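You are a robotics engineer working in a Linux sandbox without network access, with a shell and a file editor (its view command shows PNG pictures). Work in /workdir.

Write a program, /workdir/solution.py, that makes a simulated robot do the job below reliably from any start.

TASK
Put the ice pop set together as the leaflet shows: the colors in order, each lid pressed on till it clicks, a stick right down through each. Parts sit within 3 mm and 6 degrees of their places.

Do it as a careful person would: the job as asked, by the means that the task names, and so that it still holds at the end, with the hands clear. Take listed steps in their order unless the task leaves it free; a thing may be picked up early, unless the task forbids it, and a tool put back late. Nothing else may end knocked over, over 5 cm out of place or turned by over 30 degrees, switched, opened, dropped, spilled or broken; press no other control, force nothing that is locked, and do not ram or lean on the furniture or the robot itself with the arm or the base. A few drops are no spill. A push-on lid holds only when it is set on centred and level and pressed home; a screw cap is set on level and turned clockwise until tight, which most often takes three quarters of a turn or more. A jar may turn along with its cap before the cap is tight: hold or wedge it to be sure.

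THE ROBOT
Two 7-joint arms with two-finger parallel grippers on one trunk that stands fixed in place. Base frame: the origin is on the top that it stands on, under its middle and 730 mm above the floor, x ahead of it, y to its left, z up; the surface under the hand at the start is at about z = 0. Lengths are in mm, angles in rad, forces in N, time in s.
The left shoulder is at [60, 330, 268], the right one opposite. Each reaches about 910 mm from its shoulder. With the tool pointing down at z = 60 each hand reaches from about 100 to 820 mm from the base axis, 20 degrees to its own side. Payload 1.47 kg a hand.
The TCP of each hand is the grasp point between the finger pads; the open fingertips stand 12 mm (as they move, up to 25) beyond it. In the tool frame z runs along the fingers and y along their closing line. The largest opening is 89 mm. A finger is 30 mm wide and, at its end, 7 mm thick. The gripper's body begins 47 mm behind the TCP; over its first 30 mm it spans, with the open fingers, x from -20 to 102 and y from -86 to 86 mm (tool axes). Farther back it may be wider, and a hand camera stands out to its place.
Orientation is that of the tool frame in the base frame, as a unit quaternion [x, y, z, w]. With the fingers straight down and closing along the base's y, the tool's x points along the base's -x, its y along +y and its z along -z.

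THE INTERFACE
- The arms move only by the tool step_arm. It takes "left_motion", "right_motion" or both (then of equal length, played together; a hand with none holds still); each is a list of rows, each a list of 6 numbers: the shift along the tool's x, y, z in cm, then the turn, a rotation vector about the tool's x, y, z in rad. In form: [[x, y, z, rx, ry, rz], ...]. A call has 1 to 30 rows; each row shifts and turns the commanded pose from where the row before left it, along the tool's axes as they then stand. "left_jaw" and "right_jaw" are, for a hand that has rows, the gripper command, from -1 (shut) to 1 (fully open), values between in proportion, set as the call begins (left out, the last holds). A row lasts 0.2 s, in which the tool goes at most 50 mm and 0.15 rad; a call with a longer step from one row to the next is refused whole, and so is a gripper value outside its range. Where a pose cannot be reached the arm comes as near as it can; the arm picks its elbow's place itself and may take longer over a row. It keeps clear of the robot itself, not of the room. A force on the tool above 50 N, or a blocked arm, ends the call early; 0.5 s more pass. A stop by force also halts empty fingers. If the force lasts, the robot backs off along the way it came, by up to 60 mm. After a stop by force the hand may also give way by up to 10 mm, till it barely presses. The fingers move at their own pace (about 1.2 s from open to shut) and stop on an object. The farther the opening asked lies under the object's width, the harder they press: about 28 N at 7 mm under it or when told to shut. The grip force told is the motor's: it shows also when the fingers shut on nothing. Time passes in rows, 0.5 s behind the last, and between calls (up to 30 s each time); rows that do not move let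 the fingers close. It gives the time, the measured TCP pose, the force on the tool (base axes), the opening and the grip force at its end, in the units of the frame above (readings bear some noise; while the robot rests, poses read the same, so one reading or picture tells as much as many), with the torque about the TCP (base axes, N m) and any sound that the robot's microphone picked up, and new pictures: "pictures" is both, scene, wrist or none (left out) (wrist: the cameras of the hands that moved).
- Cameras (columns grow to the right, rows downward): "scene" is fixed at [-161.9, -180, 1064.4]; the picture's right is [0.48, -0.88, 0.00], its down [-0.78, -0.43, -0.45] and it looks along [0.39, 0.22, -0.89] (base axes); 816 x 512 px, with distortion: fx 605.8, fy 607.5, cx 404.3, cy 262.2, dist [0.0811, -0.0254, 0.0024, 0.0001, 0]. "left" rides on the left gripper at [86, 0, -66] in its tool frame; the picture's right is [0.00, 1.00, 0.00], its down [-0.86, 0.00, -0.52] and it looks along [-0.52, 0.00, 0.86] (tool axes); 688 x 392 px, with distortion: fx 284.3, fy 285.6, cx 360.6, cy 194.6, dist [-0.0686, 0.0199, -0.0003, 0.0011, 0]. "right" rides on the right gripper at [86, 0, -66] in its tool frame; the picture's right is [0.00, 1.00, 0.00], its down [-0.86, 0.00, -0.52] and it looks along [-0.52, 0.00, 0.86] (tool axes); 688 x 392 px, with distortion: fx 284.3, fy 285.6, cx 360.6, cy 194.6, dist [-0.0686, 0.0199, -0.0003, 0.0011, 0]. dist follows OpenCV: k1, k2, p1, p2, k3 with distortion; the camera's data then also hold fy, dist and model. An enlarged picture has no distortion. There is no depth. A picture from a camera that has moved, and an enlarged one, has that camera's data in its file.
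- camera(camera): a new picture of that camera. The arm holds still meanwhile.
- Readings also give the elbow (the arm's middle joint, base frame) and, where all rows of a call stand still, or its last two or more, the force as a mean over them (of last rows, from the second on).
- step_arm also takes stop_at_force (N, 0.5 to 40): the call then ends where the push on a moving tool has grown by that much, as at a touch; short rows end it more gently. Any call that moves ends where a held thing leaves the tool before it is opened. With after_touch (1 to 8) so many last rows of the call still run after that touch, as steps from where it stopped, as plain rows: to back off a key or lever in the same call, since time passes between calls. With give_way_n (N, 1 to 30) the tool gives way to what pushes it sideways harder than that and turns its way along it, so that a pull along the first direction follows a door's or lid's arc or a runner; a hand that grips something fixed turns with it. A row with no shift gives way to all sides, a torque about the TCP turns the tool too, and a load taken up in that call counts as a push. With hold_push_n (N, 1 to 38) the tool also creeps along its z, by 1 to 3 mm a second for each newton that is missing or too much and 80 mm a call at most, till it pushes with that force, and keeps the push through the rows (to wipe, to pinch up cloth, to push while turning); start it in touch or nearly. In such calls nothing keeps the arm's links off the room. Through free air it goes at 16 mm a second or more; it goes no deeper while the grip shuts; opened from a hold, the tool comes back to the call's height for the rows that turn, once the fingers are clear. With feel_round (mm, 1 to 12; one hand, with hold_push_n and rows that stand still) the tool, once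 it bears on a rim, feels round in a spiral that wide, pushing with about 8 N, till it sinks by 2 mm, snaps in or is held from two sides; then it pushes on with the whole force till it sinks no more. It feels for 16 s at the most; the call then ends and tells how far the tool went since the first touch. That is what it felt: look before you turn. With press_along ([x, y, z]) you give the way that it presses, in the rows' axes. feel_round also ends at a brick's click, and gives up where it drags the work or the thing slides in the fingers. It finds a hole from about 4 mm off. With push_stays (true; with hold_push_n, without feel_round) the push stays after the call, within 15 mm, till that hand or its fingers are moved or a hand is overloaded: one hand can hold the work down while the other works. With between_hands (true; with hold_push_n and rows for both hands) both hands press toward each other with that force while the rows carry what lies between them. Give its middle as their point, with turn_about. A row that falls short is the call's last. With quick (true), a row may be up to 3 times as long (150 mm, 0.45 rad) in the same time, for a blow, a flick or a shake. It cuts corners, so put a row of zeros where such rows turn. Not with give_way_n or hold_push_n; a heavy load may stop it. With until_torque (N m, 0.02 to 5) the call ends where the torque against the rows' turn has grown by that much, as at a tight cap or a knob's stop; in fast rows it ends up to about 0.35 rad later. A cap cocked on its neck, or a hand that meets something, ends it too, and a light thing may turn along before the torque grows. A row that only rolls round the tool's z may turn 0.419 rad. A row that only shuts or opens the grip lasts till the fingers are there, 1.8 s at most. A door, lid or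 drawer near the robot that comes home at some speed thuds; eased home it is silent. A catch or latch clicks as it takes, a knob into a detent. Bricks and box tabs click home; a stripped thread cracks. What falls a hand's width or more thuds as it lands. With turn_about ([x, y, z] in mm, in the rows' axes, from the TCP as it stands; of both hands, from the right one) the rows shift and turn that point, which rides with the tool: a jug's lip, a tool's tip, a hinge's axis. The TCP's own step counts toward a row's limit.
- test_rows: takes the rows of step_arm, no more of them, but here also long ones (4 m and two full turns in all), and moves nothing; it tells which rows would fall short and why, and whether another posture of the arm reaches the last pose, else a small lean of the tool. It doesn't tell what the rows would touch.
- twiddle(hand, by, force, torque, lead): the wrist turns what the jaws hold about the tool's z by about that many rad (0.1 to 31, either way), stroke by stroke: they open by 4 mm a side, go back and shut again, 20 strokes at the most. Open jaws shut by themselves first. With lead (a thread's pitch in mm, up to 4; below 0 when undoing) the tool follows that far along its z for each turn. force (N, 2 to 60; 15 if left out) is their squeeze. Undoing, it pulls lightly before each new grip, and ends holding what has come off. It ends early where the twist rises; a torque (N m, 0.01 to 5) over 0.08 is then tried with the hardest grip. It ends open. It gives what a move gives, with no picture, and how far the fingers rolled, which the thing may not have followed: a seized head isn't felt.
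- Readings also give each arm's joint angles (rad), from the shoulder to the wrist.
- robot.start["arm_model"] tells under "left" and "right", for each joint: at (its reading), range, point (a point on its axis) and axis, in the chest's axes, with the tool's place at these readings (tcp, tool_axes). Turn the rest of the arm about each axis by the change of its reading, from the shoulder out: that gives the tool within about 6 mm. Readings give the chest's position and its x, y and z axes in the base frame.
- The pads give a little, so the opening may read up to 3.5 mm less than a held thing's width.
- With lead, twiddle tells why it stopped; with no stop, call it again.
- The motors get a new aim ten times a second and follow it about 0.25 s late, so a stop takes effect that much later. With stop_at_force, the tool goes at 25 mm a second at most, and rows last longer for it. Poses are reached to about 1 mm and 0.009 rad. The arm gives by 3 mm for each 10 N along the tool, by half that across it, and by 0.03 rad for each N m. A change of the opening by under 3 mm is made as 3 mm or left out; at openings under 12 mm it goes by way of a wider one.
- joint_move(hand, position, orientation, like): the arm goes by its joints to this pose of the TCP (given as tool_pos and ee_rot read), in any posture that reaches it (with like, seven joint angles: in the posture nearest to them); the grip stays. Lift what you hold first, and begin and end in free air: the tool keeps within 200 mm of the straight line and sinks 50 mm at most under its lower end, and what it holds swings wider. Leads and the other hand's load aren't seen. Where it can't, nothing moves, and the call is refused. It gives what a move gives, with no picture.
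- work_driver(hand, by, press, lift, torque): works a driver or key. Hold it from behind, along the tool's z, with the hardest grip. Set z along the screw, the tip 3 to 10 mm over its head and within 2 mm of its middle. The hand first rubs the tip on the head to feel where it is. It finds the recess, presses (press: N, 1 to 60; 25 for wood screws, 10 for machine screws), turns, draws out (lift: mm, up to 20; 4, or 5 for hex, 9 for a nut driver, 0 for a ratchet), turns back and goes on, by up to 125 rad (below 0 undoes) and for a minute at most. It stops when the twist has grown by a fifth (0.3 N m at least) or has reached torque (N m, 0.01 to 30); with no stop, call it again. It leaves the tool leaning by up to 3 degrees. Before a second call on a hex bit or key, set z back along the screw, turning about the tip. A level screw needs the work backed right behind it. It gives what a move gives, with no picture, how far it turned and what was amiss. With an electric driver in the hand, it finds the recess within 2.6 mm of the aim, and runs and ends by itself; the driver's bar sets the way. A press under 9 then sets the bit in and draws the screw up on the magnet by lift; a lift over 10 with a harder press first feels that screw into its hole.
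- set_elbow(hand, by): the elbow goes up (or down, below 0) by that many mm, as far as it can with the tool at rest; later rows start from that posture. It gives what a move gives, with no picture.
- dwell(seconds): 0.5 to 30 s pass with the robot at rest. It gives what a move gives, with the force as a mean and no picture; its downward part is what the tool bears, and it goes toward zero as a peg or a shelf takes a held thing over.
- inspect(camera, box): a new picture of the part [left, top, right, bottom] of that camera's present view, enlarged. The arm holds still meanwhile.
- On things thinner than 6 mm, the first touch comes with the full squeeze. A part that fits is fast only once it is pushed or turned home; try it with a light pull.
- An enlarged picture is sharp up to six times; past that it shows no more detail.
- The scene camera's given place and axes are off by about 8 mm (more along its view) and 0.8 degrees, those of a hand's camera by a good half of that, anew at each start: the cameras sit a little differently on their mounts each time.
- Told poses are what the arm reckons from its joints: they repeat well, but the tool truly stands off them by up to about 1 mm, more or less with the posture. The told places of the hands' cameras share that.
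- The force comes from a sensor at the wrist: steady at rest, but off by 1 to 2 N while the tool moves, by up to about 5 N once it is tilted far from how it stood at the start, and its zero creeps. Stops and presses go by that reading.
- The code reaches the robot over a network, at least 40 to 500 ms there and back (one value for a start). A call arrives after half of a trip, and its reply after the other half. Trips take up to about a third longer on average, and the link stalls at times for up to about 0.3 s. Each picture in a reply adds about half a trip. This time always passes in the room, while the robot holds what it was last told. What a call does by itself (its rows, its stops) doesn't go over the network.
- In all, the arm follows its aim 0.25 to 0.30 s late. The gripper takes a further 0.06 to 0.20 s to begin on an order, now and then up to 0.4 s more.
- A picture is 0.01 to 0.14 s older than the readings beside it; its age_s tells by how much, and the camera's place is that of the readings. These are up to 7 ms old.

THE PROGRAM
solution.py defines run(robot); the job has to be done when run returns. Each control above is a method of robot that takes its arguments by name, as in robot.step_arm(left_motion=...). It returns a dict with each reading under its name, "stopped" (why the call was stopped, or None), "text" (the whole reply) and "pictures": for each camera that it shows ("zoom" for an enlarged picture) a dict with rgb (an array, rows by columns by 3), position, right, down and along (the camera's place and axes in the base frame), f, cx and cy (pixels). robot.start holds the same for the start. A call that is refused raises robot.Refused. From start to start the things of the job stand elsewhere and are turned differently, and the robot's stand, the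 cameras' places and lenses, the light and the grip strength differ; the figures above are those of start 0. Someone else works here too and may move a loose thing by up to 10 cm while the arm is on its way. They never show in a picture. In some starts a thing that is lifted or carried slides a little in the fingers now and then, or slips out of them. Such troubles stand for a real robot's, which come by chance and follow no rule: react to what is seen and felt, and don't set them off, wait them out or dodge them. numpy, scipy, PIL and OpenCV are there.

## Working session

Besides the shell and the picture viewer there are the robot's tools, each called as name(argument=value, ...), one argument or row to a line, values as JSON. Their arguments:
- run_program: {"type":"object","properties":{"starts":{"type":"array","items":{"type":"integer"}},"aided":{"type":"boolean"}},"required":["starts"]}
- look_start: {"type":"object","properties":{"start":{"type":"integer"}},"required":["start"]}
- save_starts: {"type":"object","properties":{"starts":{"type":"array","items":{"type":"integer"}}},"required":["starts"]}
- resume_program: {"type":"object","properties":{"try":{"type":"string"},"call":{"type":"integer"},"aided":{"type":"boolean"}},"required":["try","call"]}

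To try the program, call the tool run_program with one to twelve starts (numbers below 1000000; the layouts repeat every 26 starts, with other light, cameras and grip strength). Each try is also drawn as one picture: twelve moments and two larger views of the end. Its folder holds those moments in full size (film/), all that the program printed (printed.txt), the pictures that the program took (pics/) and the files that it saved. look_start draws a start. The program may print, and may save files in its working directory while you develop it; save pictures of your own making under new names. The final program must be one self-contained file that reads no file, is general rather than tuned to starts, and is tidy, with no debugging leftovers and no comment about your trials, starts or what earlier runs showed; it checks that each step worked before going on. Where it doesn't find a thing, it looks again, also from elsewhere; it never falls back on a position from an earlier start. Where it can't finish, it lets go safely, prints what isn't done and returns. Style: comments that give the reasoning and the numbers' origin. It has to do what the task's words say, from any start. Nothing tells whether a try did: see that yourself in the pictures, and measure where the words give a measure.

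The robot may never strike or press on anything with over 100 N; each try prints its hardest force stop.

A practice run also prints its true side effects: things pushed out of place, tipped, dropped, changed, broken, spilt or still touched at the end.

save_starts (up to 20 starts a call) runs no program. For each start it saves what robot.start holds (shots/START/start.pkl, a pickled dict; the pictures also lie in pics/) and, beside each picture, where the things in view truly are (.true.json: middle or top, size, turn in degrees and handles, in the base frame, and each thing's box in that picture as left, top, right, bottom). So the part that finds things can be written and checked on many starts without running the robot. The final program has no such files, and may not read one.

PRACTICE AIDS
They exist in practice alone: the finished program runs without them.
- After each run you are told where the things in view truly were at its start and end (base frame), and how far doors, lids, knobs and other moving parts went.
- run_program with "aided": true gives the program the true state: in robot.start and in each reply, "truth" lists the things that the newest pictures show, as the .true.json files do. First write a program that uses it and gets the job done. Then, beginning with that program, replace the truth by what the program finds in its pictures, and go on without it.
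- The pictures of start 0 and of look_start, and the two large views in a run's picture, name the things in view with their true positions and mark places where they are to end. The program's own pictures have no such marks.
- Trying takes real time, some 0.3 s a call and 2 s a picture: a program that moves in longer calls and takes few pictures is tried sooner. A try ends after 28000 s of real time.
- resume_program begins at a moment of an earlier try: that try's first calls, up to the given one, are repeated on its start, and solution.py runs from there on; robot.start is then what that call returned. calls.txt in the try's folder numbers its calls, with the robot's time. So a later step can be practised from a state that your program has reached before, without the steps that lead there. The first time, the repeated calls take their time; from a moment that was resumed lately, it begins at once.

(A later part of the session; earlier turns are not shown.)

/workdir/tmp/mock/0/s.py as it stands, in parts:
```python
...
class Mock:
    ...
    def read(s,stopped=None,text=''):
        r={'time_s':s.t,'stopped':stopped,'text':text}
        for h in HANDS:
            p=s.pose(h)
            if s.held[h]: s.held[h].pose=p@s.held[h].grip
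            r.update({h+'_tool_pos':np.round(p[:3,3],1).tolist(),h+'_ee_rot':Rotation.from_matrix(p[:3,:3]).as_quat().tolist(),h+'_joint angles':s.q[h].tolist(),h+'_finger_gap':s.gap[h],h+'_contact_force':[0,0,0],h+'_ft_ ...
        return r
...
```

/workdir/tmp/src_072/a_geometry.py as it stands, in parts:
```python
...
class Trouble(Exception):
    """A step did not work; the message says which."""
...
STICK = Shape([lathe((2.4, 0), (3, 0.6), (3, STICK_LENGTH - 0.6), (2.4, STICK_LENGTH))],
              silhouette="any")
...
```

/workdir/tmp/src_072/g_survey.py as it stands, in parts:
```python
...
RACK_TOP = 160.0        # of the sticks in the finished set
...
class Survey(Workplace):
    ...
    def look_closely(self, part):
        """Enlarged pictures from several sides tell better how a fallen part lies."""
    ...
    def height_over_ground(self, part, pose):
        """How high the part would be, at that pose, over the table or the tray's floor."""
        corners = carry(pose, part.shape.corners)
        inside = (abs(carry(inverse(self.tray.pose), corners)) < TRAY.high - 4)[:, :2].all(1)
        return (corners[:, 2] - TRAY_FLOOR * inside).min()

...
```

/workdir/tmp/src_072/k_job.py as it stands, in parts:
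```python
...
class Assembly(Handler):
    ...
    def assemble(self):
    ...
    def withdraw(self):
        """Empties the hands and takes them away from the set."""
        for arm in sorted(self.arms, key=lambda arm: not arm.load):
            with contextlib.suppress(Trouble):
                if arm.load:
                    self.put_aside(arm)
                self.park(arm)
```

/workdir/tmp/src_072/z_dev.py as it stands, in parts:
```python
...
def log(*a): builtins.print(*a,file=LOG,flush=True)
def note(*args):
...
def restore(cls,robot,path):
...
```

```bash
cd /workdir; grep -n -i "green" runs/072_start160/printed.txt | grep -v -E "measure|PLAN|TROUBLE|CHECK|identify|placed|touch" | head; tail -30 runs/072_start160/printed.txt | cut -c1-300; cat src/g_survey.py
```

```text
3:Recovering: the green lid is not where it was.
4:Recovering: the fingers did not shut on the green lid as they should.
5:Recovering: the right hand cannot get down to the green lid.
6:Recovering: the green lid slipped out of the hand.
7:Recovering: the left hand cannot get down to the green lid.
13:<run_path>.Blocked: no hand can take the green lid to its place
Recovering: the stand slipped out of the hand.
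Recovering: the orange mold is not where it was.
Recovering: the green lid is not where it was.
Recovering: the fingers did not shut on the green lid as they should.
Recovering: the right hand cannot get down to the green lid.
Recovering: the green lid slipped out of the hand.
Recovering: the left hand cannot get down to the green lid.
e "solution.py", line 2472, in assemble
    part, plan = self.next_move(to_do)
                 ~~~~~~~~~~~~~~^^^^^^^
  File "solution.py", line 2410, in next_move
    raise Blocked(f"no hand can take the {parts[0].name} to its place")
<run_path>.Blocked: no hand can take the green lid to its place



# ---------------------------------------------------------------------------------------------
# Finding the set
# ---------------------------------------------------------------------------------------------

HEADROOM = 330.0        # a hand this high clears the leaflet, the tallest thing on the table
RACK_TOP = 160.0        # of the sticks in the finished set
FOUND = 0.32            # support: a thing in plain view has 0.5 or more, a lit patch about 0.2
SURE = 0.72             # support and share of the edge together; a look-alike gets up to 0.67


class Survey(Workplace):
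    """Knows the parts of the set and finds them on the table."""

    def __init__(self, robot):
        super().__init__(robot)
        self.board = Thing("leaflet", BOARD, "paper")
        self.tray = Thing("tray", TRAY, "teal")
        self.block = Thing("stick block", BLOCK, "brown")
        self.plate = Thing("rack plate", PLATE, "white")
        self.stands = [Thing("stand", STAND, "white") for _ in range(2)]
        self.molds = [Thing(colour + " mold", MOLD, colour) for colour in COLOURS]
        self.lids = [Thing(colour + " lid", LID, colour) for colour in COLOURS]
        self.sticks = [Thing("stick", STICK, "wood") for _ in COLOURS]
        for k, stick in enumerate(self.sticks):
            stick.base, stick.offset = self.block, frame((STICK_PITCH * (k - 2), 0, BLOCK_HOLE_FLOOR))
        # Large things come first: once found, they no longer confuse the search for the others.
        self.things = [self.board, self.tray, self.block, *self.sticks, self.plate, *self.molds,
                       *self.lids, *self.stands]
        self.cells = grid(range(-240, 900, 60), range(-780, 781, 60), [20])     # where things may be

    def find_everything(self):
        views = []
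        for arm in self.arms:
            picture = self.robot.start["pictures"][arm.hand]
            arm.view = View(picture, arm.mount, arm.gap, robot=self.links(arm), arm=arm)
            views.append(arm.view)
        for arm in self.arms:
            self.glide(arm, shifted(arm.pose, max(HEADROOM + 30 - arm.pose[2, 3], 0) * UP), gap=LOOKING_GAP,
                       pause=5)
            views.append(self.look(arm))
        self.sides = find_table(views)
        self.floor = HEADROOM - 50      # until the leaflet is found, it might be anywhere
        interest = np.ones(len(self.cells))
        for arm in self.arms:
            views += self.look_further(interest, [arm], 4)
            self.sides = find_table(views) or self.sides
        views = views[2:]
        self.identify(views, self.things)
        self.search(views, interest, [self.board, self.tray, self.plate])
        self.floor = STICK_LENGTH + 10
        for arm in self.arms[::-1]:
            self.calibrate(arm)
        # The same pictures show more once the cameras' true places are known.
        for view in views:
            view.remount(view.arm.mount)
        for thing in self.things:
            thing.pose = None
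        self.search(views, interest, self.things)
        self.floor = 0.0

    def look_further(self, interest, arms, count=1):
        """Takes those pictures from above that show the most of the table's cells of interest,
        and lowers the interest in what they show."""
        shoulders = np.array([arm.kinematics.shoulder for arm in self.arms])
        wanted = np.linalg.norm(self.cells[:, None, :2] - shoulders[:, :2], axis=2).min(1) < 780
        wanted &= self.overhang(self.cells) == 0
        fixed = Solids(self.fixed + [self.board] * (self.board.pose is not None))
        options, shows = [], []
        for arm in arms:
            foot = arm.kinematics.shoulder * (1, 1, 0)
            bearings = np.sign(foot[1]) * np.arange(-120, 91, 15)
            poses = [tool_down(carry(frame(foot, bearing), (radius, 0, HEADROOM + 45)), bearing + turn, 31)
                     for bearing in bearings for radius in (260, 400, 540) for turn in (90, 180, 270)]
            for pose, joints in zip(*self.stations(arm, poses)):
                if pose[1, 3] * np.sign(foot[1]) > -120:      # the far side is the other arm's
                    view = arm.view.from_tool(pose)
                    shown = unit(self.cells - view.eye)[:, 2] ** 4 * wanted
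                    shown[shown < 0.1] = 0
                    shown[shown > 0] *= view.sees(self.cells[shown > 0], fixed, 50)
                    options.append((arm, pose, joints))
                    shows.append(shown)
        chosen = []
        while options and len(chosen) < count:
            chosen.append((np.array(shows) @ interest).argmax())
            interest *= 1 - 0.8 * shows[chosen[-1]]
            shows[chosen[-1]] = 0 * interest
        views = []
        for arm, pose, _ in sorted((options[k] for k in chosen),
                                   key=lambda option: abs(option[2][0] - 2.5)):
            try:
                self.go(arm, pose)
            except Blocked:
                continue
            if arm.gap > LOOKING_GAP + 5:
                self.set_jaws(arm, LOOKING_GAP)
            views.append(self.look(arm))
        return views

    def search(self, views, interest, things):
        """Looks for those of the things that have no pose, in more pictures if need be."""
        for attempt in range(7):
            # A thing in the shade never shows clearly, so less is asked once more has been seen.
            for place in self.identify(views, things, SURE - 0.06 * attempt):
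                interest += 0.3 * self.around(place)
            missing = [thing.name for thing in things if thing.pose is None]
            if not missing:
                return
            if attempt < 6:
                views += self.look_further(interest, [arm for arm in self.arms if not arm.load], 2)
        raise Trouble("not found: " + ", ".join(missing))

    def find_again(self, thing):
        """Looks for a thing that has been moved or dropped, first near where it was. One that
        stood in the tray or the block may have gone along with that."""
        interest = 0.02 + self.around(thing.middle)
        floor, self.floor = self.floor, RACK_TOP + 10
        try:
            views = self.look_further(interest, [arm for arm in self.arms if not arm.load], 3)
            for sought in filter(None, (thing.base, thing)):
                if sought is not thing and self.confirm(views, sought):
                    continue
                group = [sought] + [rider for rider in self.things if rider.base is sought]
                before = [member.pose for member in group]
                for member, pose in zip(group, before):
                    member.pose, member.former, member.offset = None, pose, inverse(before[0]) @ pose
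                try:
                    self.search(views, interest, [sought])
                    if sought.shape in FALLEN:
                        self.look_closely(sought)
                finally:
                    # What stands where it stood, in the tray or the block, keeps its finer measure.
                    moved = sought.pose is not None and (
                        (sought is thing and not thing.base) or distance(sought.pose, before[0]) > 6
                        or lean_of(sought.pose) > 10)
                    for member, pose in zip(group, before) if not moved else ():
                        member.pose = pose
                if moved:
                    sought.base, sought.seated = None, False
                    return
        finally:
            self.floor = floor

    def confirm(self, views, thing):
        """Whether the views show the thing where it is thought to be."""
        pose, share = fit(views, thing, Solids(self.known(thing)), (3, 3, 0, 0, 0, 1))
        note("confirm", thing.name, share, pose)
        return share > 0.35 and distance(pose, thing.pose) < 6

    def look_closely(self, part):
        """Enlarged pictures from several sides tell better how a fallen part lies."""
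        for arm in sorted(self.arms, key=lambda arm: np.linalg.norm(arm.kinematics.shoulder - part.middle)):
            if not arm.load and (views := self.circle(arm, part)):
                part.former, part.pose = part.pose, None
                self.identify(views, [part])
                part.pose = part.former if part.pose is None else part.pose
                return

    def in_tray(self, part):
        """Whether the part has fallen into the tray or against it."""
        return (part.shape in FALLEN and part.former is not None and not part.seated
                and Solids([self.tray]).distance(part.middle) < 30)

    def around(self, place):
        """A weight for each cell, which falls off beyond the 100 mm that things get moved by."""
        return np.exp(-(np.linalg.norm((self.cells - place)[:, :2], axis=1) / 130) ** 2)

    def overhang(self, points, margin=0.0):
        """How far the points are beyond the table's edges, less that margin; 0 over the table."""
        beyond = np.maximum(np.linalg.norm(points[..., :2], axis=-1) - 1000, 0)
        for normal, place, seen in self.sides:
            beyond = np.maximum(beyond, points @ normal - place + (margin if seen else -300))
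        return beyond

    def identify(self, views, things, sure=SURE):
        """Gives those of the things a pose that the views show well enough. Returns the places
        where they show one faintly."""
        doubtful = []
        for thing in things:
            if thing.pose is not None:
                continue
            astray = thing.former is not None and thing.shape in FALLEN
            leans = [BOARD_LEAN if thing is self.board else 0] * (thing.shape is not STICK)
            leans += FALLEN[thing.shape] if astray else []
            search = Search(views, thing, self.known(thing), self.overhang)
            guesses = [(*search.on_the_table(lean), False) for lean in leans]
            if astray:
                guesses.append((*search.anywhere(), True))
                if thing.shape is STAND:        # it also rests on its narrow side
                    guesses.append((*search.on_the_table(90, -90), False))
            lead, pose, _ = max(guesses, key=lambda guess: guess[0], default=(0, None, False))
            score, share = 0 if pose is None else search.support(pose), 0
            if score > FOUND:
                # Between silhouettes that fit alike, the edges decide.
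                close = [guess for guess in guesses if guess[1] is not None and guess[0] > lead - 0.12]
                if thing.shape in (STAND, MOLD):
                    close += [(*search.end_for_end(pose, propped), propped)
                              for _, pose, propped in close if 45 < lean_of(pose) < 135]
                fits = [(overlap, *self.refine(views, thing, pose, not propped))
                        for overlap, pose, propped in close]
                note("fits", *[x for f in fits for x in f])
                _, pose, share = max(fits, key=lambda each: each[0] + 0.25 * each[2])
            if score > FOUND and score + share > sure:
                thing.pose = pose
                note("identify", thing.name, round(score, 2), round(float(share), 2), thing.pose)
            elif score > FOUND / 2:
                note("not identified", thing.name, round(score, 2), pose)
                doubtful.append(thing.at(pose).middle)
            if thing in (self.tray, self.block) and thing.pose is not None:
                if thing.former is not None and thing.pose[:3, 0] @ thing.former[:3, 0] < 0:
                    thing.pose = thing.pose @ frame(yaw=180)
                for rider in self.things:
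                    if rider.base is thing:
                        rider.pose = thing.pose @ rider.offset
        return doubtful

    def refine(self, views, thing, pose, resting):
        """(pose, share) from the thing's edges, for a pose from its silhouette."""
        astray = thing.former is not None and thing.shape in FALLEN
        if astray and resting:
            pose = shifted(pose, -self.height_over_ground(thing, pose) * UP)
        found, others = thing.at(pose), Solids(self.known(thing))
        about = frame(found.middle, yaw_of(pose))
        turn = 3 * (bool(thing.shape.period) or astray)
        pose, share = fit(views, found, others, (4, 4, 0, 0, 0, turn), about)
        balls = load_balls(thing.shape, pose)
        alone = (Solids(others.things + self.fixed).distance(balls[:, :3]) > balls[:, 3] + 8).all()
        if astray and not (alone and resting):
            # A silhouette hardly shows whether one side rests on the tray's rim; the edges do.
            levers = carry(inverse(about) @ found.pose, thing.shape.corners)
            turns = [min(np.degrees(5 / np.linalg.norm(np.delete(levers, k, 1), axis=1).max()), 10)
                     for k in range(3)]
            free = fit(views, found, others, (3, 3, 4, *turns), about)
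            if free[1] > share + 0.12 * resting:
                pose, share = free
        if astray and ((lowest := self.height_over_ground(thing, pose)) < 0 or alone):
            pose = shifted(pose, -lowest * UP)
        return restated(thing.shape, pose), share

    def height_over_ground(self, part, pose):
        """How high the part would be, at that pose, over the table or the tray's floor."""
        corners = carry(pose, part.shape.corners)
        inside = (abs(carry(inverse(self.tray.pose), corners)) < TRAY.high - 4)[:, :2].all(1)
        return (corners[:, 2] - TRAY_FLOOR * inside).min()

    def circle(self, arm, thing):
        """Enlarged pictures of a thing, with what stands in it, from up to four unlike sides;
        none if the hand cannot get to three."""
        if arm.gap > LOOKING_GAP + 5:
            self.set_jaws(arm, LOOKING_GAP)
        group = [thing] + [rider for rider in self.things if rider.base is thing]
        corners = np.vstack([carry(member.pose, member.shape.corners) for member in group])
        poses = []
        for yaw, tilt, reach in itertools.product(range(0, 360, 20), (0, 25), (200, 260, 340)):
            camera = tool_down((0, 0, 0), yaw, tilt) @ TOOL_TO_CAMERA
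            # The fingers are below the picture's middle, so the part goes above it.
            poses.append(tool_down(corners.mean(0) - carry(camera, (0, -0.2 * reach, reach)), yaw, tilt))
        poses, joints = self.stations(arm, poses)
        others = Solids(self.known(*group) + self.fixed)
        points = carry(thing.pose, grid(*(np.linspace(low, high, 3 + int((high - low) / 35))[1:-1]
                                          for low, high in zip(thing.shape.low, thing.shape.high))))
        view = arm.view.with_gap(arm.gap)
        merit = np.array([view.from_tool(pose).sees(points, others, 8).mean() for pose in poses])
        merit = (merit > 0.6) * (merit - poses[:, 2, 3] / 1000)
        turns = Rotation.from_matrix(poses[:, :3, :3]) if len(poses) else []
        chosen, unlike = [], np.ones(len(poses))
        while len(chosen) < 4 and (merit * unlike > 0.1).any():
            chosen.append((merit * unlike).argmax())
            unlike = np.minimum(unlike, (turns * turns[int(chosen[-1])].inv()).magnitude() / np.pi)
        views = []
        for k in sorted(chosen, key=lambda k: joints[k, 6]) if len(chosen) > 2 else ():
            try:
                self.go(arm, poses[k])
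            except Blocked:
                continue
            views += filter(None, [self.zoom(arm, corners, 15)])
        return views if len(views) > 2 else []

    def calibrate(self, arm):
        """Finds where the camera truly sits, from pictures of one part from unlike sides. The
        plate's long crisp edges serve best; the tray does where the plate is hard to get at."""
        for thing in (self.plate, self.tray, self.plate, self.tray):
            if views := self.circle(arm, thing):
                pose, share, mount = fit(views, thing, Solids(self.known(thing) + self.fixed),
                                         (10, 10, 0.7, 0.1, 0.1, 2), mount=arm.mount)
                note("calibrate", arm.hand, thing.name, len(views), round(float(share), 2), pose, mount)
                if share > 0.6:
                    arm.mount, thing.pose = mount, pose
                    return
        raise Trouble(f"the {arm.hand} camera could not be calibrated")
```

```bash
cd /workdir; ls runs/072_start160/fits | tail -25; cat src/d_finding.py
```

```text
133.jpg
134.jpg
135.jpg
136.jpg
137.jpg
138.jpg
139.jpg
140.jpg
141.jpg
142.jpg
143.jpg
144.jpg
145.jpg
146.jpg
147.jpg
148.jpg
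149.jpg
150.jpg
151.jpg
152.jpg
153.jpg
154.jpg
155.jpg
156.jpg
157.jpg


# ---------------------------------------------------------------------------------------------
# Finding: patches of a part's paint suggest places, and its silhouette in all views decides
# ---------------------------------------------------------------------------------------------

class Search:
    """Looks for one thing in some views. What the known things cover tells nothing either way,
    unless its paint shows there: it may stand in front of them, or lie on them."""

    def __init__(self, views, thing, known, overhang):
        self.thing, self.overhang = thing, overhang
        # The robot and the leaflet may pass for any paint, and wood and warm colours for each other.
        alike = [None, "paper", thing.paint]
        alike += COLOURS[:3] * (thing.paint == "wood") + ("wood", "brown") * (thing.paint in COLOURS[:3])
        self.views = []
        for view in views:
            free, paint = view.clear.copy(), view.likeness(thing.paint)
            if thing.paint == "wood" and paint.any():       # so is the table's rim, 15 mm wide
                pixels = np.argwhere(paint > 0)
                free[tuple(pixels.T)] &= overhang(view.onto(pixels[:, ::-1], 0), 22) == 0
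            for other in known + view.robot:
                if view.window(other):
                    # A stick may lean by 12 mm in its hole, and must not be taken for another.
                    play = 12 * view.scale_at(other.middle) * (thing.shape is other.shape is STICK)
                    covered = cv2.dilate(view.draw(Shape(other.shape.pieces), other.pose), np.ones((3, 3)),
                                         iterations=int(view.focal[0] / 400 + play) + 2) > 0
                    if thing.shape in FALLEN and other.paint not in alike:
                        covered &= paint < 0.5
                    if thing.paint == "white" and other.shape is TRAY:
                        covered |= cv2.dilate(view.draw(STRIP_AND_LABELS, other.pose), np.ones((5, 5))) > 0
                    free &= ~covered
            self.views.append((view, free, paint * free))

    def overlap(self, pose, views=None):
        """The share that silhouette and paint have in common; less where little of it shows, or
        where it would stand out over the table's edge."""
        shape, common, joint = self.thing.shape, 0.0, 0.0
        for view, free, paint in self.views if views is None else views:
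            window = view.window(self.thing.at(pose), grow=0.6 if shape is BOARD else 0.2)
            if window:
                part = np.s_[window[1]:window[3], window[0]:window[2]]
                drawn = view.draw(shape, pose, window) * free[part]
                lit = shape.lit if lean_of(pose) < 45 else None
                due = drawn
                if lit:     # its shaded faces count for little
                    due = drawn * np.maximum(view.draw(lit, pose, window), 0.05 + 0.15 * paint[part])
                pixels = view.project(carry(pose, (lit if lit and shape is STAND else shape).corners))
                whole = cv2.contourArea(cv2.convexHull(pixels.astype(np.float32))) + 1
                common += (due * paint[part]).sum() / whole
                joint += (due + (1 - drawn) * paint[part]).sum() / whole
        overhang = self.overhang(carry(pose, shape.corners[::1 + len(shape.corners) // 20])).max()
        return common / (joint + 0.3) / (1 + (overhang / 100) ** 2)

    def support(self, pose):
        """Like the overlap, but half of it counts without the view that helps most, since a lit
        patch can fool any one view."""
        without = min(self.overlap(pose, self.views[:k] + self.views[k + 1:]) for k in range(len(self.views)))
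        return (self.overlap(pose) + without) / 2

    def patches(self):
        """Each view's patches of the paint that are of about the right size, by their middle pixels."""
        shape = self.thing.shape
        for entry in self.views:
            view, _, paint = entry
            patches = cv2.morphologyEx((paint > 0.5).astype(np.uint8), cv2.MORPH_CLOSE, np.ones((5, 5)))
            _, _, stats, centres = cv2.connectedComponentsWithStats(patches)
            for area, centre in zip(stats[1:, cv2.CC_STAT_AREA], centres[1:]):
                size = area / (shape.radius * view.scale_at(view.onto(centre, 20)[0])) ** 2
                if (0.015 if shape is STICK else 0.08) < size < 6:
                    yield entry, centre

    def guess(self, entry, at, lean, spin=0.0):
        """The pose with its middle there, that lean and that spin about its own z that best
        explains this one view."""
        shape = self.thing.shape
        turns = np.arange(0, 360 if lean % 180 else shape.period or 1, 6 if shape is STICK else 15)
        return max((frame(at, turn, lean) @ frame(yaw=spin) @ frame(-shape.middle) for turn in turns),
                   key=lambda pose: self.overlap(pose, [entry]))

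    def on_the_table(self, lean, spin=0.0):
        """(overlap, pose) of the likeliest place where it rests on the table with that lean and spin."""
        shape = self.thing.shape
        height = -shape.bottom(frame(pitch=lean) @ frame(yaw=spin) @ frame(-shape.middle))
        places = [(entry, entry[0].onto(centre, height)[0]) for entry, centre in self.patches()]
        guesses = [self.guess(entry, at, lean, spin) for entry, at in places if not self.overhang(at)]
        if shape is not BOARD:
            return self.best(guesses, 4)
        # A picture shows only a part of the leaflet, which hardly tells where it faces.
        middles = [frame(carry(guess, BOARD.middle)) for guess in guesses]
        return self.best([middle @ frame(yaw=turn) @ inverse(middle) @ guess
                          for middle, guess in zip(middles, guesses) for turn in range(0, 360, 45)], 12)

    def anywhere(self):
        """The same, but it may lean on other things or lie on them. The other views tell how far
        along its ray a patch is."""
        blurred = [(view, cv2.GaussianBlur(paint, (0, 0), view.focal[0] / 75))
                   for view, _, paint in self.views]
        # Its middle may be as high as when it stands on a lid of the rack.
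        heights = np.arange(3, 118 + self.thing.shape.middle[2], 5)
        places = []
        for entry, centre in self.patches():
            ray = entry[0].onto([centre] * len(heights), heights)
            support = sum(sample(paint, view.project(ray)[None])[0] for view, paint in blurred)
            at = np.average(ray, 0, np.exp(8 * support))
            if not self.overhang(at):
                places.append((support.max(), entry, at))
        places.sort(key=lambda place: -place[0])
        leans = range(0, 91, 15) if self.thing.shape in (STICK, PLATE) else range(0, 181, 20)
        return self.best([self.thing.former] + [self.guess(entry, at, lean) for _, entry, at in places[:6]
                                                for lean in leans], 7, propped=True)

    def end_for_end(self, pose, propped):
        """(overlap, pose) for a lying part that points the other way."""
        middle = frame(carry(pose, self.thing.shape.middle))
        return self.polish(middle @ frame(yaw=180) @ inverse(middle) @ pose, propped)

    def best(self, guesses, count, propped=False):
        """Polishes so many of the best guesses that are unlike each other."""
        found = []
        scored = [(self.overlap(pose), pose) for pose in guesses]
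        for score, pose in sorted(scored, key=lambda pair: -pair[0]):
            if len(found) < count and score > 0.1 and all(
                    distance(pose, other) > 20 or angle_between(pose, other) > 30 for _, other in found):
                found.append(self.polish(pose, propped))
        return max((pair for pair in found if not self.overhang(pair[1][:3, 3])), key=lambda pair: pair[0],
                   default=(0, None))

    def polish(self, pose, propped):
        """Slides and turns it on the table, and if propped also along and round its own axes, in
        ever smaller steps. With that freedom any pose fits a little better, which is taken off."""
        shape = self.thing.shape
        score = self.overlap(pose)
        sliding = [0, 1, 5] if shape.period or lean_of(pose) > 10 else [0, 1]
        step = max(shape.radius / 3, 12.0)
        while step > 1 - 0.5 * propped:
            steps = np.diag([step] * 3 + [np.degrees(step / shape.radius)] * 3)
            own = pose @ frame(shape.middle)
            level = frame(own[:3, 3], yaw_of(pose))
            moves = [(level, steps[k]) for k in sliding] + [(own, change) for change in steps] * propped
            trials = [about @ screw(sign * change) @ inverse(about) @ pose
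                      for about, change in moves for sign in (-1, 1)]
            trials = [shifted(trial, max(-shape.bottom(trial), 0) * UP) for trial in trials]
            better, moved = max(((self.overlap(trial), trial) for trial in trials), key=lambda pair: pair[0])
            if better > score + 1e-3:
                score, pose = better, moved
            else:
                step /= 2
        return score - 0.07 * propped, pose
```

```bash
cd /workdir; python - <<'E'
from PIL import Image
ims=[Image.open(f'runs/072_start160/fits/{k}.jpg') for k in (141,143,145,147,149,151)]
w,h=ims[0].size
print(w,h)
o=Image.new('RGB',(w*2,h*3))
for i,m in enumerate(ims): o.paste(m.resize((w,h)),((i%2)*w,(i//2)*h))
o.thumbnail((1400,1400)); o.save('tmp/v.png')
E
grep -n -i "post\|POST" src/*.py | head -20; ls runs/072_start160/pics/*true* | tail -3
```

```text
688 389
src/e_arms.py:56:    """One arm's joints, for many postures at once."""
src/e_arms.py:158:        """The least distance in each posture. Grasping fingers may come close to what is below them."""
src/e_arms.py:183:        """Postures to pass on the way from start to goal, each reached from the last by turning
src/e_arms.py:185:        of postures above and around the two, whose links are tested as they are needed."""
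src/e_arms.py:196:        # Later attempts add postures drawn by lot, which also lead round the two ends.
src/e_arms.py:227:                    postures = nodes[a] + share[:, None] * (nodes[b] - nodes[a])
src/e_arms.py:229:                    places = kin.forward(np.vstack([start, goal, postures]))[0][:, :3, 3]
src/e_arms.py:232:                    if (self.clearance(postures) < need).any():
src/f_robot.py:170:            postures = np.linspace(arm.joints, like, 3 + int(abs(like - arm.joints).max() / 0.15))
src/f_robot.py:171:            poses = [*arm.kinematics.forward(postures[1:-1])[0], pose]
src/f_robot.py:179:    def park(self, arm, postures=None):
src/f_robot.py:180:        """Swings the arm away from the work, and clear of these postures of the other arm."""
src/f_robot.py:182:        postures = [other.joints] if postures is None else postures
src/f_robot.py:185:            return Room(other.kinematics, things, [], WIDEST / 2).clearance(postures, True).min()
src/f_robot.py:210:    def go(self, arm, pose, postures=None):
src/f_robot.py:211:        """Travels there once the other arm has made way for that, or for these postures."""
src/f_robot.py:212:        self.park(self.other(arm), arm.kinematics.solve(pose)[0] if postures is None else postures)ls: cannot access 'runs/072_start160/pics/*true*': No such file or directory
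```

View /workdir/tmp/v.png

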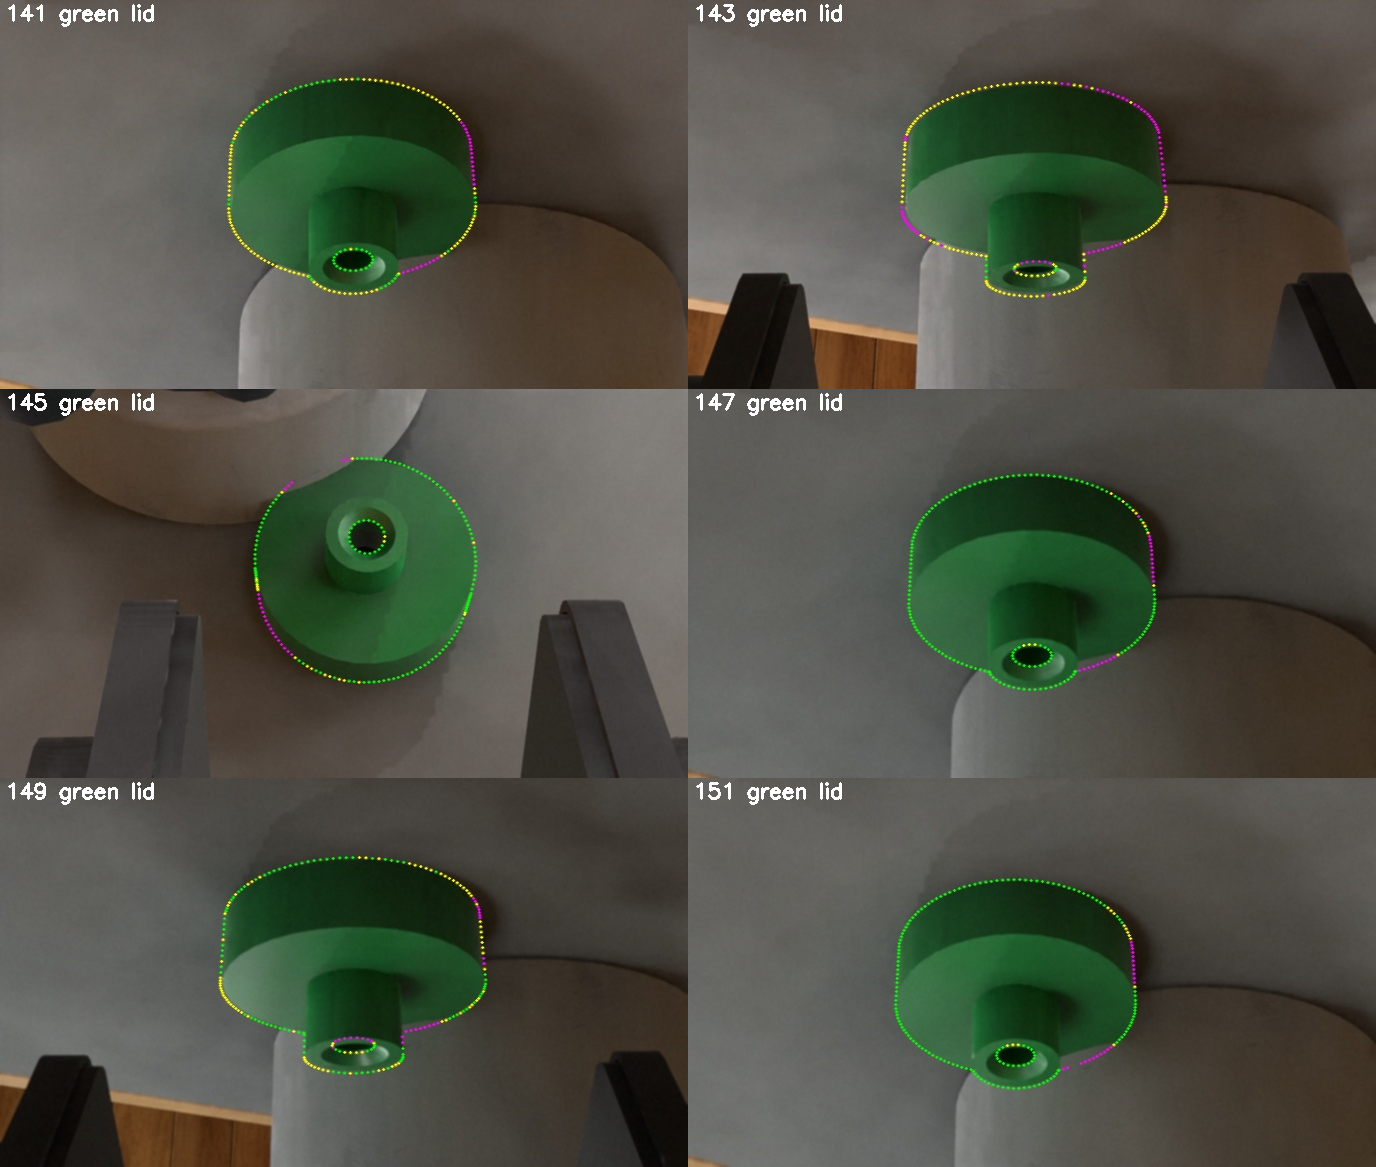

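```bash
cd /workdir; python - <<'E'
p='src/g_survey.py'; s=open(p).read()
old="""        if astray and ((lowest := self.height_over_ground(thing, pose)) < 0 or alone):
"""
new="""        # The thinnest thing that it could lie on is a stick, of 6 mm.
        if astray and ((lowest := self.height_over_ground(thing, pose)) < 4.5 or alone):
"""
assert old in s
open(p,'w').write(s.replace(old,new))
E
cat tmp/main_r.py; cat tmp/main_full.py; cat tmp/main_final.py; cat build.sh; sed -n 650,656p runs/072_start160/calls.txt | cut -c1-150
```

```text
def run(robot):
    import traceback
    D='/workdir/runs/068_start147/'
    w=restore(Assembly,robot,D+'cp_070.pkl'); arm=w.arms[0]
    w.stands.sort(key=lambda stand: carry(inverse(w.tray.pose), stand.middle)[0])
    now=dict(robot.start); part,plan=w.next_move(w.still_to_do()); note('plan',plan.arm.hand,plan.grip.tilt,plan.pick,plan.place)
    w.readings.update({k:v for k,v in now.items() if k!='pictures'}); w.call('dwell',seconds=0.5); w.arms[1].parked=True; arm.view=arm.view.with_gap(arm.gap)
    c=pickle.load(open(D+'cases/006.pkl','rb')); tool=c['told']@inverse(TOOL_TO_CAMERA)
    w.tray.pose=frame((303.4,-24,0),-85.2)
    jam=now['time_s']>230
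    part.former=part.pose; part.grip=inverse(tool)@(frame((326.9,184.8,95.8),94.8) if jam else c['thing'][1]); arm.load=part; part.pose=arm.pose@part.grip
    mv=w.move
    def move(part,plan):
        if part is w.plate: raise Trouble('test over')
        mv(part,plan)
    w.move=move
    try:
        if jam:
            w.back_off(arm,-0.3); w.raise_load(arm, plan.seat.pose[2, 3] + plan.seat.rise)
        w.pick=lambda *a: None
        mv(part,plan); del w.pick
        w.assemble(); w.withdraw()
    except Exception:
        log(traceback.format_exc()); print(traceback.format_exc()[-300:])
def run(robot):
    import traceback
    w=Assembly(Spy(robot)); w.dev_start={k:v for k,v in robot.start.items() if k!='pictures'}
    keepv=[]; look=w.look
    def look2(arm):
        v=look(arm); keepv.append((w.robot.n,arm.hand,dict((k,x) for k,x in w.readings.items() if k not in('pictures',)))); return v
    w.look=look2
    try:
        try: w.find_everything()
        finally: pickle.dump(dict(keep=keepv,start=w.dev_start,sides=w.sides,things=[(th.name,th.pose) for th in w.things],mounts=[a.mount for a in w.arms]),open('survey.pkl','wb'))
        checkpoint(w,'survey')
        w.assemble(); w.withdraw()
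    except Exception:
        log(traceback.format_exc()); print(traceback.format_exc()[-300:])


def run(robot):
    job = Assembly(robot)
    try:
        job.find_everything()
        job.assemble()
    except Trouble as trouble:
        print(f"Not finished: {trouble}.")
        parts = [*job.stands, job.plate, *job.molds, *job.lids, *job.sticks]
        print("Not in place:", ", ".join(part.name for part in parts if not part.seated) or "none")
    finally:
        job.withdraw()
#!/bin/bash
cd /workdir; cat src/[a-y]_*.py src/z_dev.py $1 > solution.py; python -m pyflakes solution.py 2>/dev/null; python -c "import ast;ast.parse(open('solution.py').read())"; wc -l solution.py
650 1147.5 s step_arm
651 1147.7 s inspect
652 1149.7 s step_arm
653 1152.3 s joint_move
654 1154.3 s joint_move
655 1156.5 s joint_move
656 1159.3 s joint_move
```

```bash
cd /workdir; sed -n 1035,1047p runs/072_start160/log.txt | cut -c1-200; cat src/z_dev.py | sed -n 1,75p
```

```text
   #650 t=1144.0 step_ l [306.9, 156.9, 128.3] F [-1.1, 0.4, 2.2] gap 15.5 q [0.61, -0.43, 0.0, 2.76, 0.0, 0.81, -1.06]   
   #651 t=1145.5 step_ l [307.0, 156.6, 128.2] F [-1.4, -0.2, 2.2] gap 25.7 q [0.61, -0.42, 0.0, 2.76, 0.0, 0.82, -1.06] {'left_jaw': -0.4144144144144144}  
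   #652 t=1147.5 step_ l [306.2, 156.6, 175.0] F [-0.2, 0.0, -0.4] gap 25.7 q [0.61, -0.52, 0.0, 2.68, 0.0, 1.0, -1.06]   
   #653 inspect left [246, 125, 473, 254]
measure yellow lid share 0.98 pose [308.0, 157.2, 91.1, 39.1, 0.0, 0.0] change [1.5, -0.8, 0.1, -0.0, -0.0, 0.0]
      fit picture 134
placed yellow lid off seat [-1.5, 0.6, -0.0, 150.1, 0.0, -0.0] in tray [-2.0, 0.5, 91.0, 136.1, 0.0, -0.0]
CHECKPOINT 653 yellow lid t 1147.5 cpu 157
PLAN green lid right tilt 0 width 16 cost 9.74  [87.3, 67.8, 37.5, 45.0, -0.0, 180.0] [300.3, 107.0, 128.5, 83.8, -0.0, 180.0]
   #654 t=1149.7 step_ r [98.4, -546.2, 539.4] F [-0.2, -0.1, -0.1] gap 31.7 q [-1.34, -0.56, -0.03, 1.59, -0.01, 2.11, 0.02] {'right_jaw': -0.2792792792792792}  
vantage [0.0, 0.0, 0.0] 0.85 24.76
   #655 t=1152.3 joint l [355.5, 457.8, 303.2] F [-0.6, -0.1, -0.5] gap 25.7 q [-0.41, -0.53, 0.0, 2.32, 0.0, 1.36, -0.71]   
   #656 t=1154.3 joint l [102.4, 620.1, 431.0] F [-0.8, -0.3, -0.6] gap 25.7 q [-1.37, -0.55, -0.03, 1.95, -0.02, 1.74, -0.33]   


# DEV
import pickle, time, builtins, warnings
warnings.filterwarnings('ignore',message='Gimbal')
LOG=open('log.txt','w')
def log(*a): builtins.print(*a,file=LOG,flush=True)
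def note(*args):
    out=[]
    for a in args:
        if isinstance(a,np.ndarray) and a.shape==(4,4):
            out.append(str(np.round(np.r_[a[:3,3],Rotation.from_matrix(a[:3,:3]).as_euler('ZYX',degrees=True)],1).tolist()))
        elif isinstance(a,(np.ndarray,tuple)): out.append(str(np.round(np.array(a,float),2).tolist()))
        elif isinstance(a,(float,np.floating)): out.append('%.2f'%a)
        else: out.append(str(a))
    log(*out)
class Spy:
    def __init__(s,robot):
        s.r=robot; s.start=robot.start; s.Refused=robot.Refused; s.n=0
    def __getattr__(s,name):
        def f(**k):
            try: r=getattr(s.r,name)(**k)
            except s.r.Refused as e:
                s.n+=1; log('   #%d REFUSED'%s.n,name,{a:np.round(b,2).tolist() if isinstance(b,list) else b for a,b in k.items() if 'motion' not in a},e); raise
            s.n+=1
            if name=='test_rows': return r
            extra=[l[:120] for l in r['text'].split('\n') if l and not l.startswith('stopped') and not l.startswith(('left_','right_','chest','time_s','truth')) and 'joints allow' not in l]
            h=k.get('hand') or k.get('camera') or ('left' if 'left_motion' in k else 'right')
            if name in('step_arm','joint_move'):
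                log('   #%d t=%.1f %s %s'%(s.n,r['time_s'],name[:5],h[0]),r[h+'_tool_pos'],'F',r[h+'_contact_force'],'gap',r[h+'_finger_gap'],'q',np.round(r[h+'_joint angles'],2).tolist(),{a:b for a,b in k.items() if a not in('hand','position','orientation','like') and 'motion' not in a} or '',(r['stopped'] or '')[:75],extra or '')
            elif name in('camera','inspect'): log('   #%d'%s.n,name,h,k.get('box',''))
            return r
        return f
import os
KEPT=[0]
def keep(view,thing,others):
    KEPT[0]+=1; os.makedirs('fits',exist_ok=True)
    im=np.clip(view.rgb*view.gray,0,255).astype(np.uint8)[:,:,::-1].copy(); raw=im.copy()
    e=Edges(view,thing,Solids(others+view.robot))
    if len(e.points):
        e.match(thing.pose,3); m=e.misses(thing.pose); p=view.project(carry(thing.pose,e.points))
        for q,w,mm in zip(p,e.weight,m):
            cv2.circle(im,tuple(np.rint(q*16).astype(int)),14,(0,255,0) if w>.5 and abs(mm)<0.8+0.2*view.scale_at(thing.middle) else ((0,255,255) if w>.5 else (255,0,255)),-1,cv2.LINE_AA,4)
    cv2.putText(im,'%d %s'%(KEPT[0],thing.name),(5,20),0,.7,(255,255,255),2)
    cv2.imwrite('fits/%03d.jpg'%KEPT[0],im); log('      fit picture',KEPT[0])
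def keep_case(view,thing,others,spread,about):
    os.makedirs('cases',exist_ok=True)
    pickle.dump(dict(n=KEPT[0]+1,f=view.focal[0],told=view.told,mount=view.arm.mount,gap=view.arm.gap,gray=view.gray,thing=(thing.name,thing.pose),others=[(t.name,t.pose) for t in others],spread=spread,about=about,held=thing is view.arm.load),open('cases/%03d.pkl'%(KEPT[0]+1),'wb'))
def state_of(w):
    return dict(things=[(t.name,t.pose,t.seated) for t in w.things],more=[(t.base and w.things.index(t.base),t.former) for t in w.things],stands=[w.things.index(s) for s in w.stands],mounts=[a.mount for a in w.arms],sides=w.sides,start=w.dev_start,n=w.robot.n,readings={k:v for k,v in w.readings.items() if k!='pictures'})
def checkpoint(w,name):
    pickle.dump(state_of(w),open('cp_%03d.pkl'%w.robot.n,'wb')); log('CHECKPOINT',w.robot.n,name,'t',w.readings['time_s'],'cpu %.0f'%time.process_time())
def restore(cls,robot,path):
    S=pickle.load(open(path,'rb')); spy=Spy(robot); spy.start=dict(S['start']); spy.start.update(robot.start); spy.start.update(S['readings']); spy.n=S['n']
    w=cls(spy); w.dev_start=S['start']; w.sides=S['sides']
    for t,(n,p,s) in zip(w.things,S['things']): t.pose,t.seated=p,s
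    for t in w.things:
        if t.seated: t.base=w.tray
    for t,(b,f) in zip(w.things,S.get('more',[])): t.base,t.former=b and w.things[b],f
    w.floor=85
    w.stands=[w.things[k] for k in S['stands']]
    for a,m in zip(w.arms,S['mounts']): a.mount=m
    for a in w.arms: w.look(a)
    return w
def truth_in_tray(robot):
    T=[]
    for c in ('scene','left','right'):
        r=robot.camera(camera=c)['truth']; T+=r if isinstance(r,list) else r['things']
    T={(t['name'],tuple(t['centre'])):t for t in T}
    tray=[t for t in T.values() if t['name']=='drip tray'][0]; F=inverse(frame(tray['centre'],tray['yaw']))
    out=[]
    for (n,c),t in sorted(T.items()):
        p=carry(F,c); pitch=138 if 'stand' in n else 50
        if abs(p[1])<20 and n!='drip tray' and 'stick' not in n: out.append('%s(%.1f %.1f)'%(n[:3]+n[-3],p[0]-pitch*round(p[0]/pitch),p[1]))
    log('TRUTH tray',tray['centre'],tray['yaw'],*out)
```

```bash
cd /workdir; grep -n "125[0-9]\.[0-9] s" runs/072_start160/calls.txt; cat > tmp/main_r.py <<'E'
def run(robot):
    import traceback
    D='/workdir/runs/072_start160/'
    w=restore(Assembly,robot,D+'cp_714.pkl'); w.arms[1].parked=True
    lid=w.lids[3]; note(lid.name,lid.pose)
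    try:
        w.floor=RACK_TOP+10; w.look_closely(lid); w.floor=85
        mv=w.move
        def move(part,plan):
            if part.shape is STICK: raise Trouble('test over')
            mv(part,plan)
        w.move=move
        w.assemble(); w.withdraw()
    except Exception:
        log(traceback.format_exc()); print(traceback.format_exc()[-300:])
E
./build.sh tmp/main_r.py
```

```text
708:708 1250.6 s dwell
709:709 1250.8 s inspect
710:710 1252.9 s joint_move
711:711 1254.1 s dwell
712:712 1254.4 s inspect
2630 solution.py
```

resume_program(
  try="072_start160",
  call=712,
)

```text
start 160: the program ran to its end; ended at 1464 s after 124 calls; force stops 0; side effects: none; picture: runs/073_start160/film.png
truly, at the start (base frame, mm): drip tray middle [307.0, 155.0, 9.0], turned -97.0 degrees; end stand middle [285.0, 488.0, 41.0], turned -124.0 degrees; end stand middle [383.0, 409.0, 41.0], turned -165.0 degrees; rack plate middle [419.0, 161.0, 5.0], turned 90.0 degrees; red pop mold middle [174.0, 251.0, 40.0], turned 16.0 degrees; wooden stick middle [556.0, -58.0, 73.0], turned -129.0 degrees; orange pop mold middle [183.0, 21.0, 40.0], turned -113.0 degrees; wooden stick middle [533.0, -86.0, 73.0], turned -129.0 degrees; yellow pop mold middle [145.0, 537.0, 40.0], turned -63.0 degrees; wooden stick middle [510.0, -114.0, 73.0], turned -129.0 degrees; green pop mold middle [265.0, 552.0, 40.0], turned -90.0 degrees; wooden stick middle [487.0, -142.0, 73.0], turned -129.0 degrees; purple pop mold middle [457.0, 548.0, 40.0], turned 44.0 degrees; wooden stick middle [464.0, -170.0, 73.0], turned -129.0 degrees; red mold lid middle [382.0, -107.0, 12.0], turned -110.0 degrees; orange mold lid middle [197.0, -268.0, 12.0], turned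 159.0 degrees
truly, at the end (base frame, mm): drip tray middle [307.0, 155.0, 9.0], turned -97.0 degrees; end stand middle [323.0, 292.0, 45.0], turned 83.0 degrees; end stand middle [291.0, 17.0, 45.0], turned 83.0 degrees; rack plate middle [307.0, 155.0, 77.0], turned -96.0 degrees; red pop mold middle [319.0, 254.0, 60.0], turned 38.0 degrees; wooden stick middle [556.0, -58.0, 73.0], turned -129.0 degrees; wooden stick middle [533.0, -86.0, 73.0], turned -129.0 degrees; yellow pop mold middle [308.0, 154.0, 60.0], turned -174.0 degrees; wooden stick middle [510.0, -114.0, 73.0], turned -129.0 degrees; green pop mold middle [300.0, 105.0, 60.0], turned 127.0 degrees; wooden stick middle [487.0, -142.0, 73.0], turned -129.0 degrees; purple pop mold middle [298.0, 55.0, 60.0], turned -23.0 degrees; wooden stick middle [464.0, -170.0, 73.0], turned -129.0 degrees; red mold lid middle [319.0, 254.0, 104.0], turned -86.0 degrees; orange mold lid middle [311.0, 205.0, 104.0], turned 57.0 degrees; yellow mold lid middle [309.0, 154.0, 104.0], turned -83.0 degrees
aw()
    ~~~~~~~~~~^^
  File "solution.py", line 2477, in assemble
    self.move(part, plan)
    ~~~~~~~~~^^^^^^^^^^^^
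  File "solution.py", line 2625, in move
    if part.shape is STICK: raise Trouble('test over')
                            ^^^^^^^^^^^^^^^^^^^^^^^^^^
<run_path>.Trouble: test over
```

```bash
cd /workdir; grep -E "fits|identify|PLAN|TROUBLE|placed|touch|snap" runs/073_start160/log.txt | cut -c1-220
```

```text
fits 0.85 [39.6, 56.3, 0.2, 4.6, 0.5, 0.3] 0.83 0.79 [39.1, 53.4, 24.9, -102.5, 28.4, 180.0] 0.48 0.81 [39.7, 56.6, 24.4, 178.9, -0.0, -177.1] 0.74 0.80 [39.6, 56.3, 0.3, 5.0, 0.5, 0.5] 0.81
identify green lid 0.83 0.83 [39.6, 56.3, 0.2, 4.6, 0.5, 0.3]
PLAN green lid right tilt -30 width 44.30 cost 92.03 relay [49.0, 62.5, 29.4, 34.9, 30.3, -179.4] [359.6, -84.4, 29.3, 30.0, 30.0, 180.0]
touch green lid off [0.33, 0.31, 0.24]
placed green lid off seat [0.9, -0.0, 0.0, 0.5, -0.0, -0.0] in tray [238.1, 73.4, 0.0, 97.5, 0.0, -0.0]
PLAN green lid right tilt 0 width 16 cost 0.85  [350.9, -90.0, 37.5, 30.5, 0.0, 180.0] [300.3, 107.0, 128.5, 83.8, -0.0, 180.0]
touch green lid off [0.12, 0.47, 1.8]
   #788 t=1396.2 step_ r [301.2, 105.2, 128.4] F [-0.6, 0.7, 17.6] gap 15.2 q [1.05, 0.21, 0.02, 2.09, -0.01, 0.84, -0.39]   ['heard: snap']
placed green lid off seat [0.7, -0.6, 0.0, -165.0, 0.0, -0.0] in tray [51.2, -0.8, 91.0, 150.8, 0.0, -0.0]
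PLAN purple lid right tilt 0 width 16 cost 1.80  [359.2, -224.9, 37.5, 60.0, -0.0, 180.0] [294.2, 57.5, 128.5, 83.2, -0.0, -180.0]
touch purple lid off [0.0, 0.85, 1.44]
   #829 t=1452.0 step_ r [296.6, 55.0, 128.4] F [0.2, 0.1, 18.7] gap 15.2 q [0.94, 0.08, 0.07, 2.26, 0.01, 0.8, -0.44]   ['heard: snap']
placed purple lid off seat [0.5, 1.6, 0.0, 90.1, 0.0, -0.0] in tray [101.8, 2.6, 91.0, 120.3, 0.0, -0.0]
```

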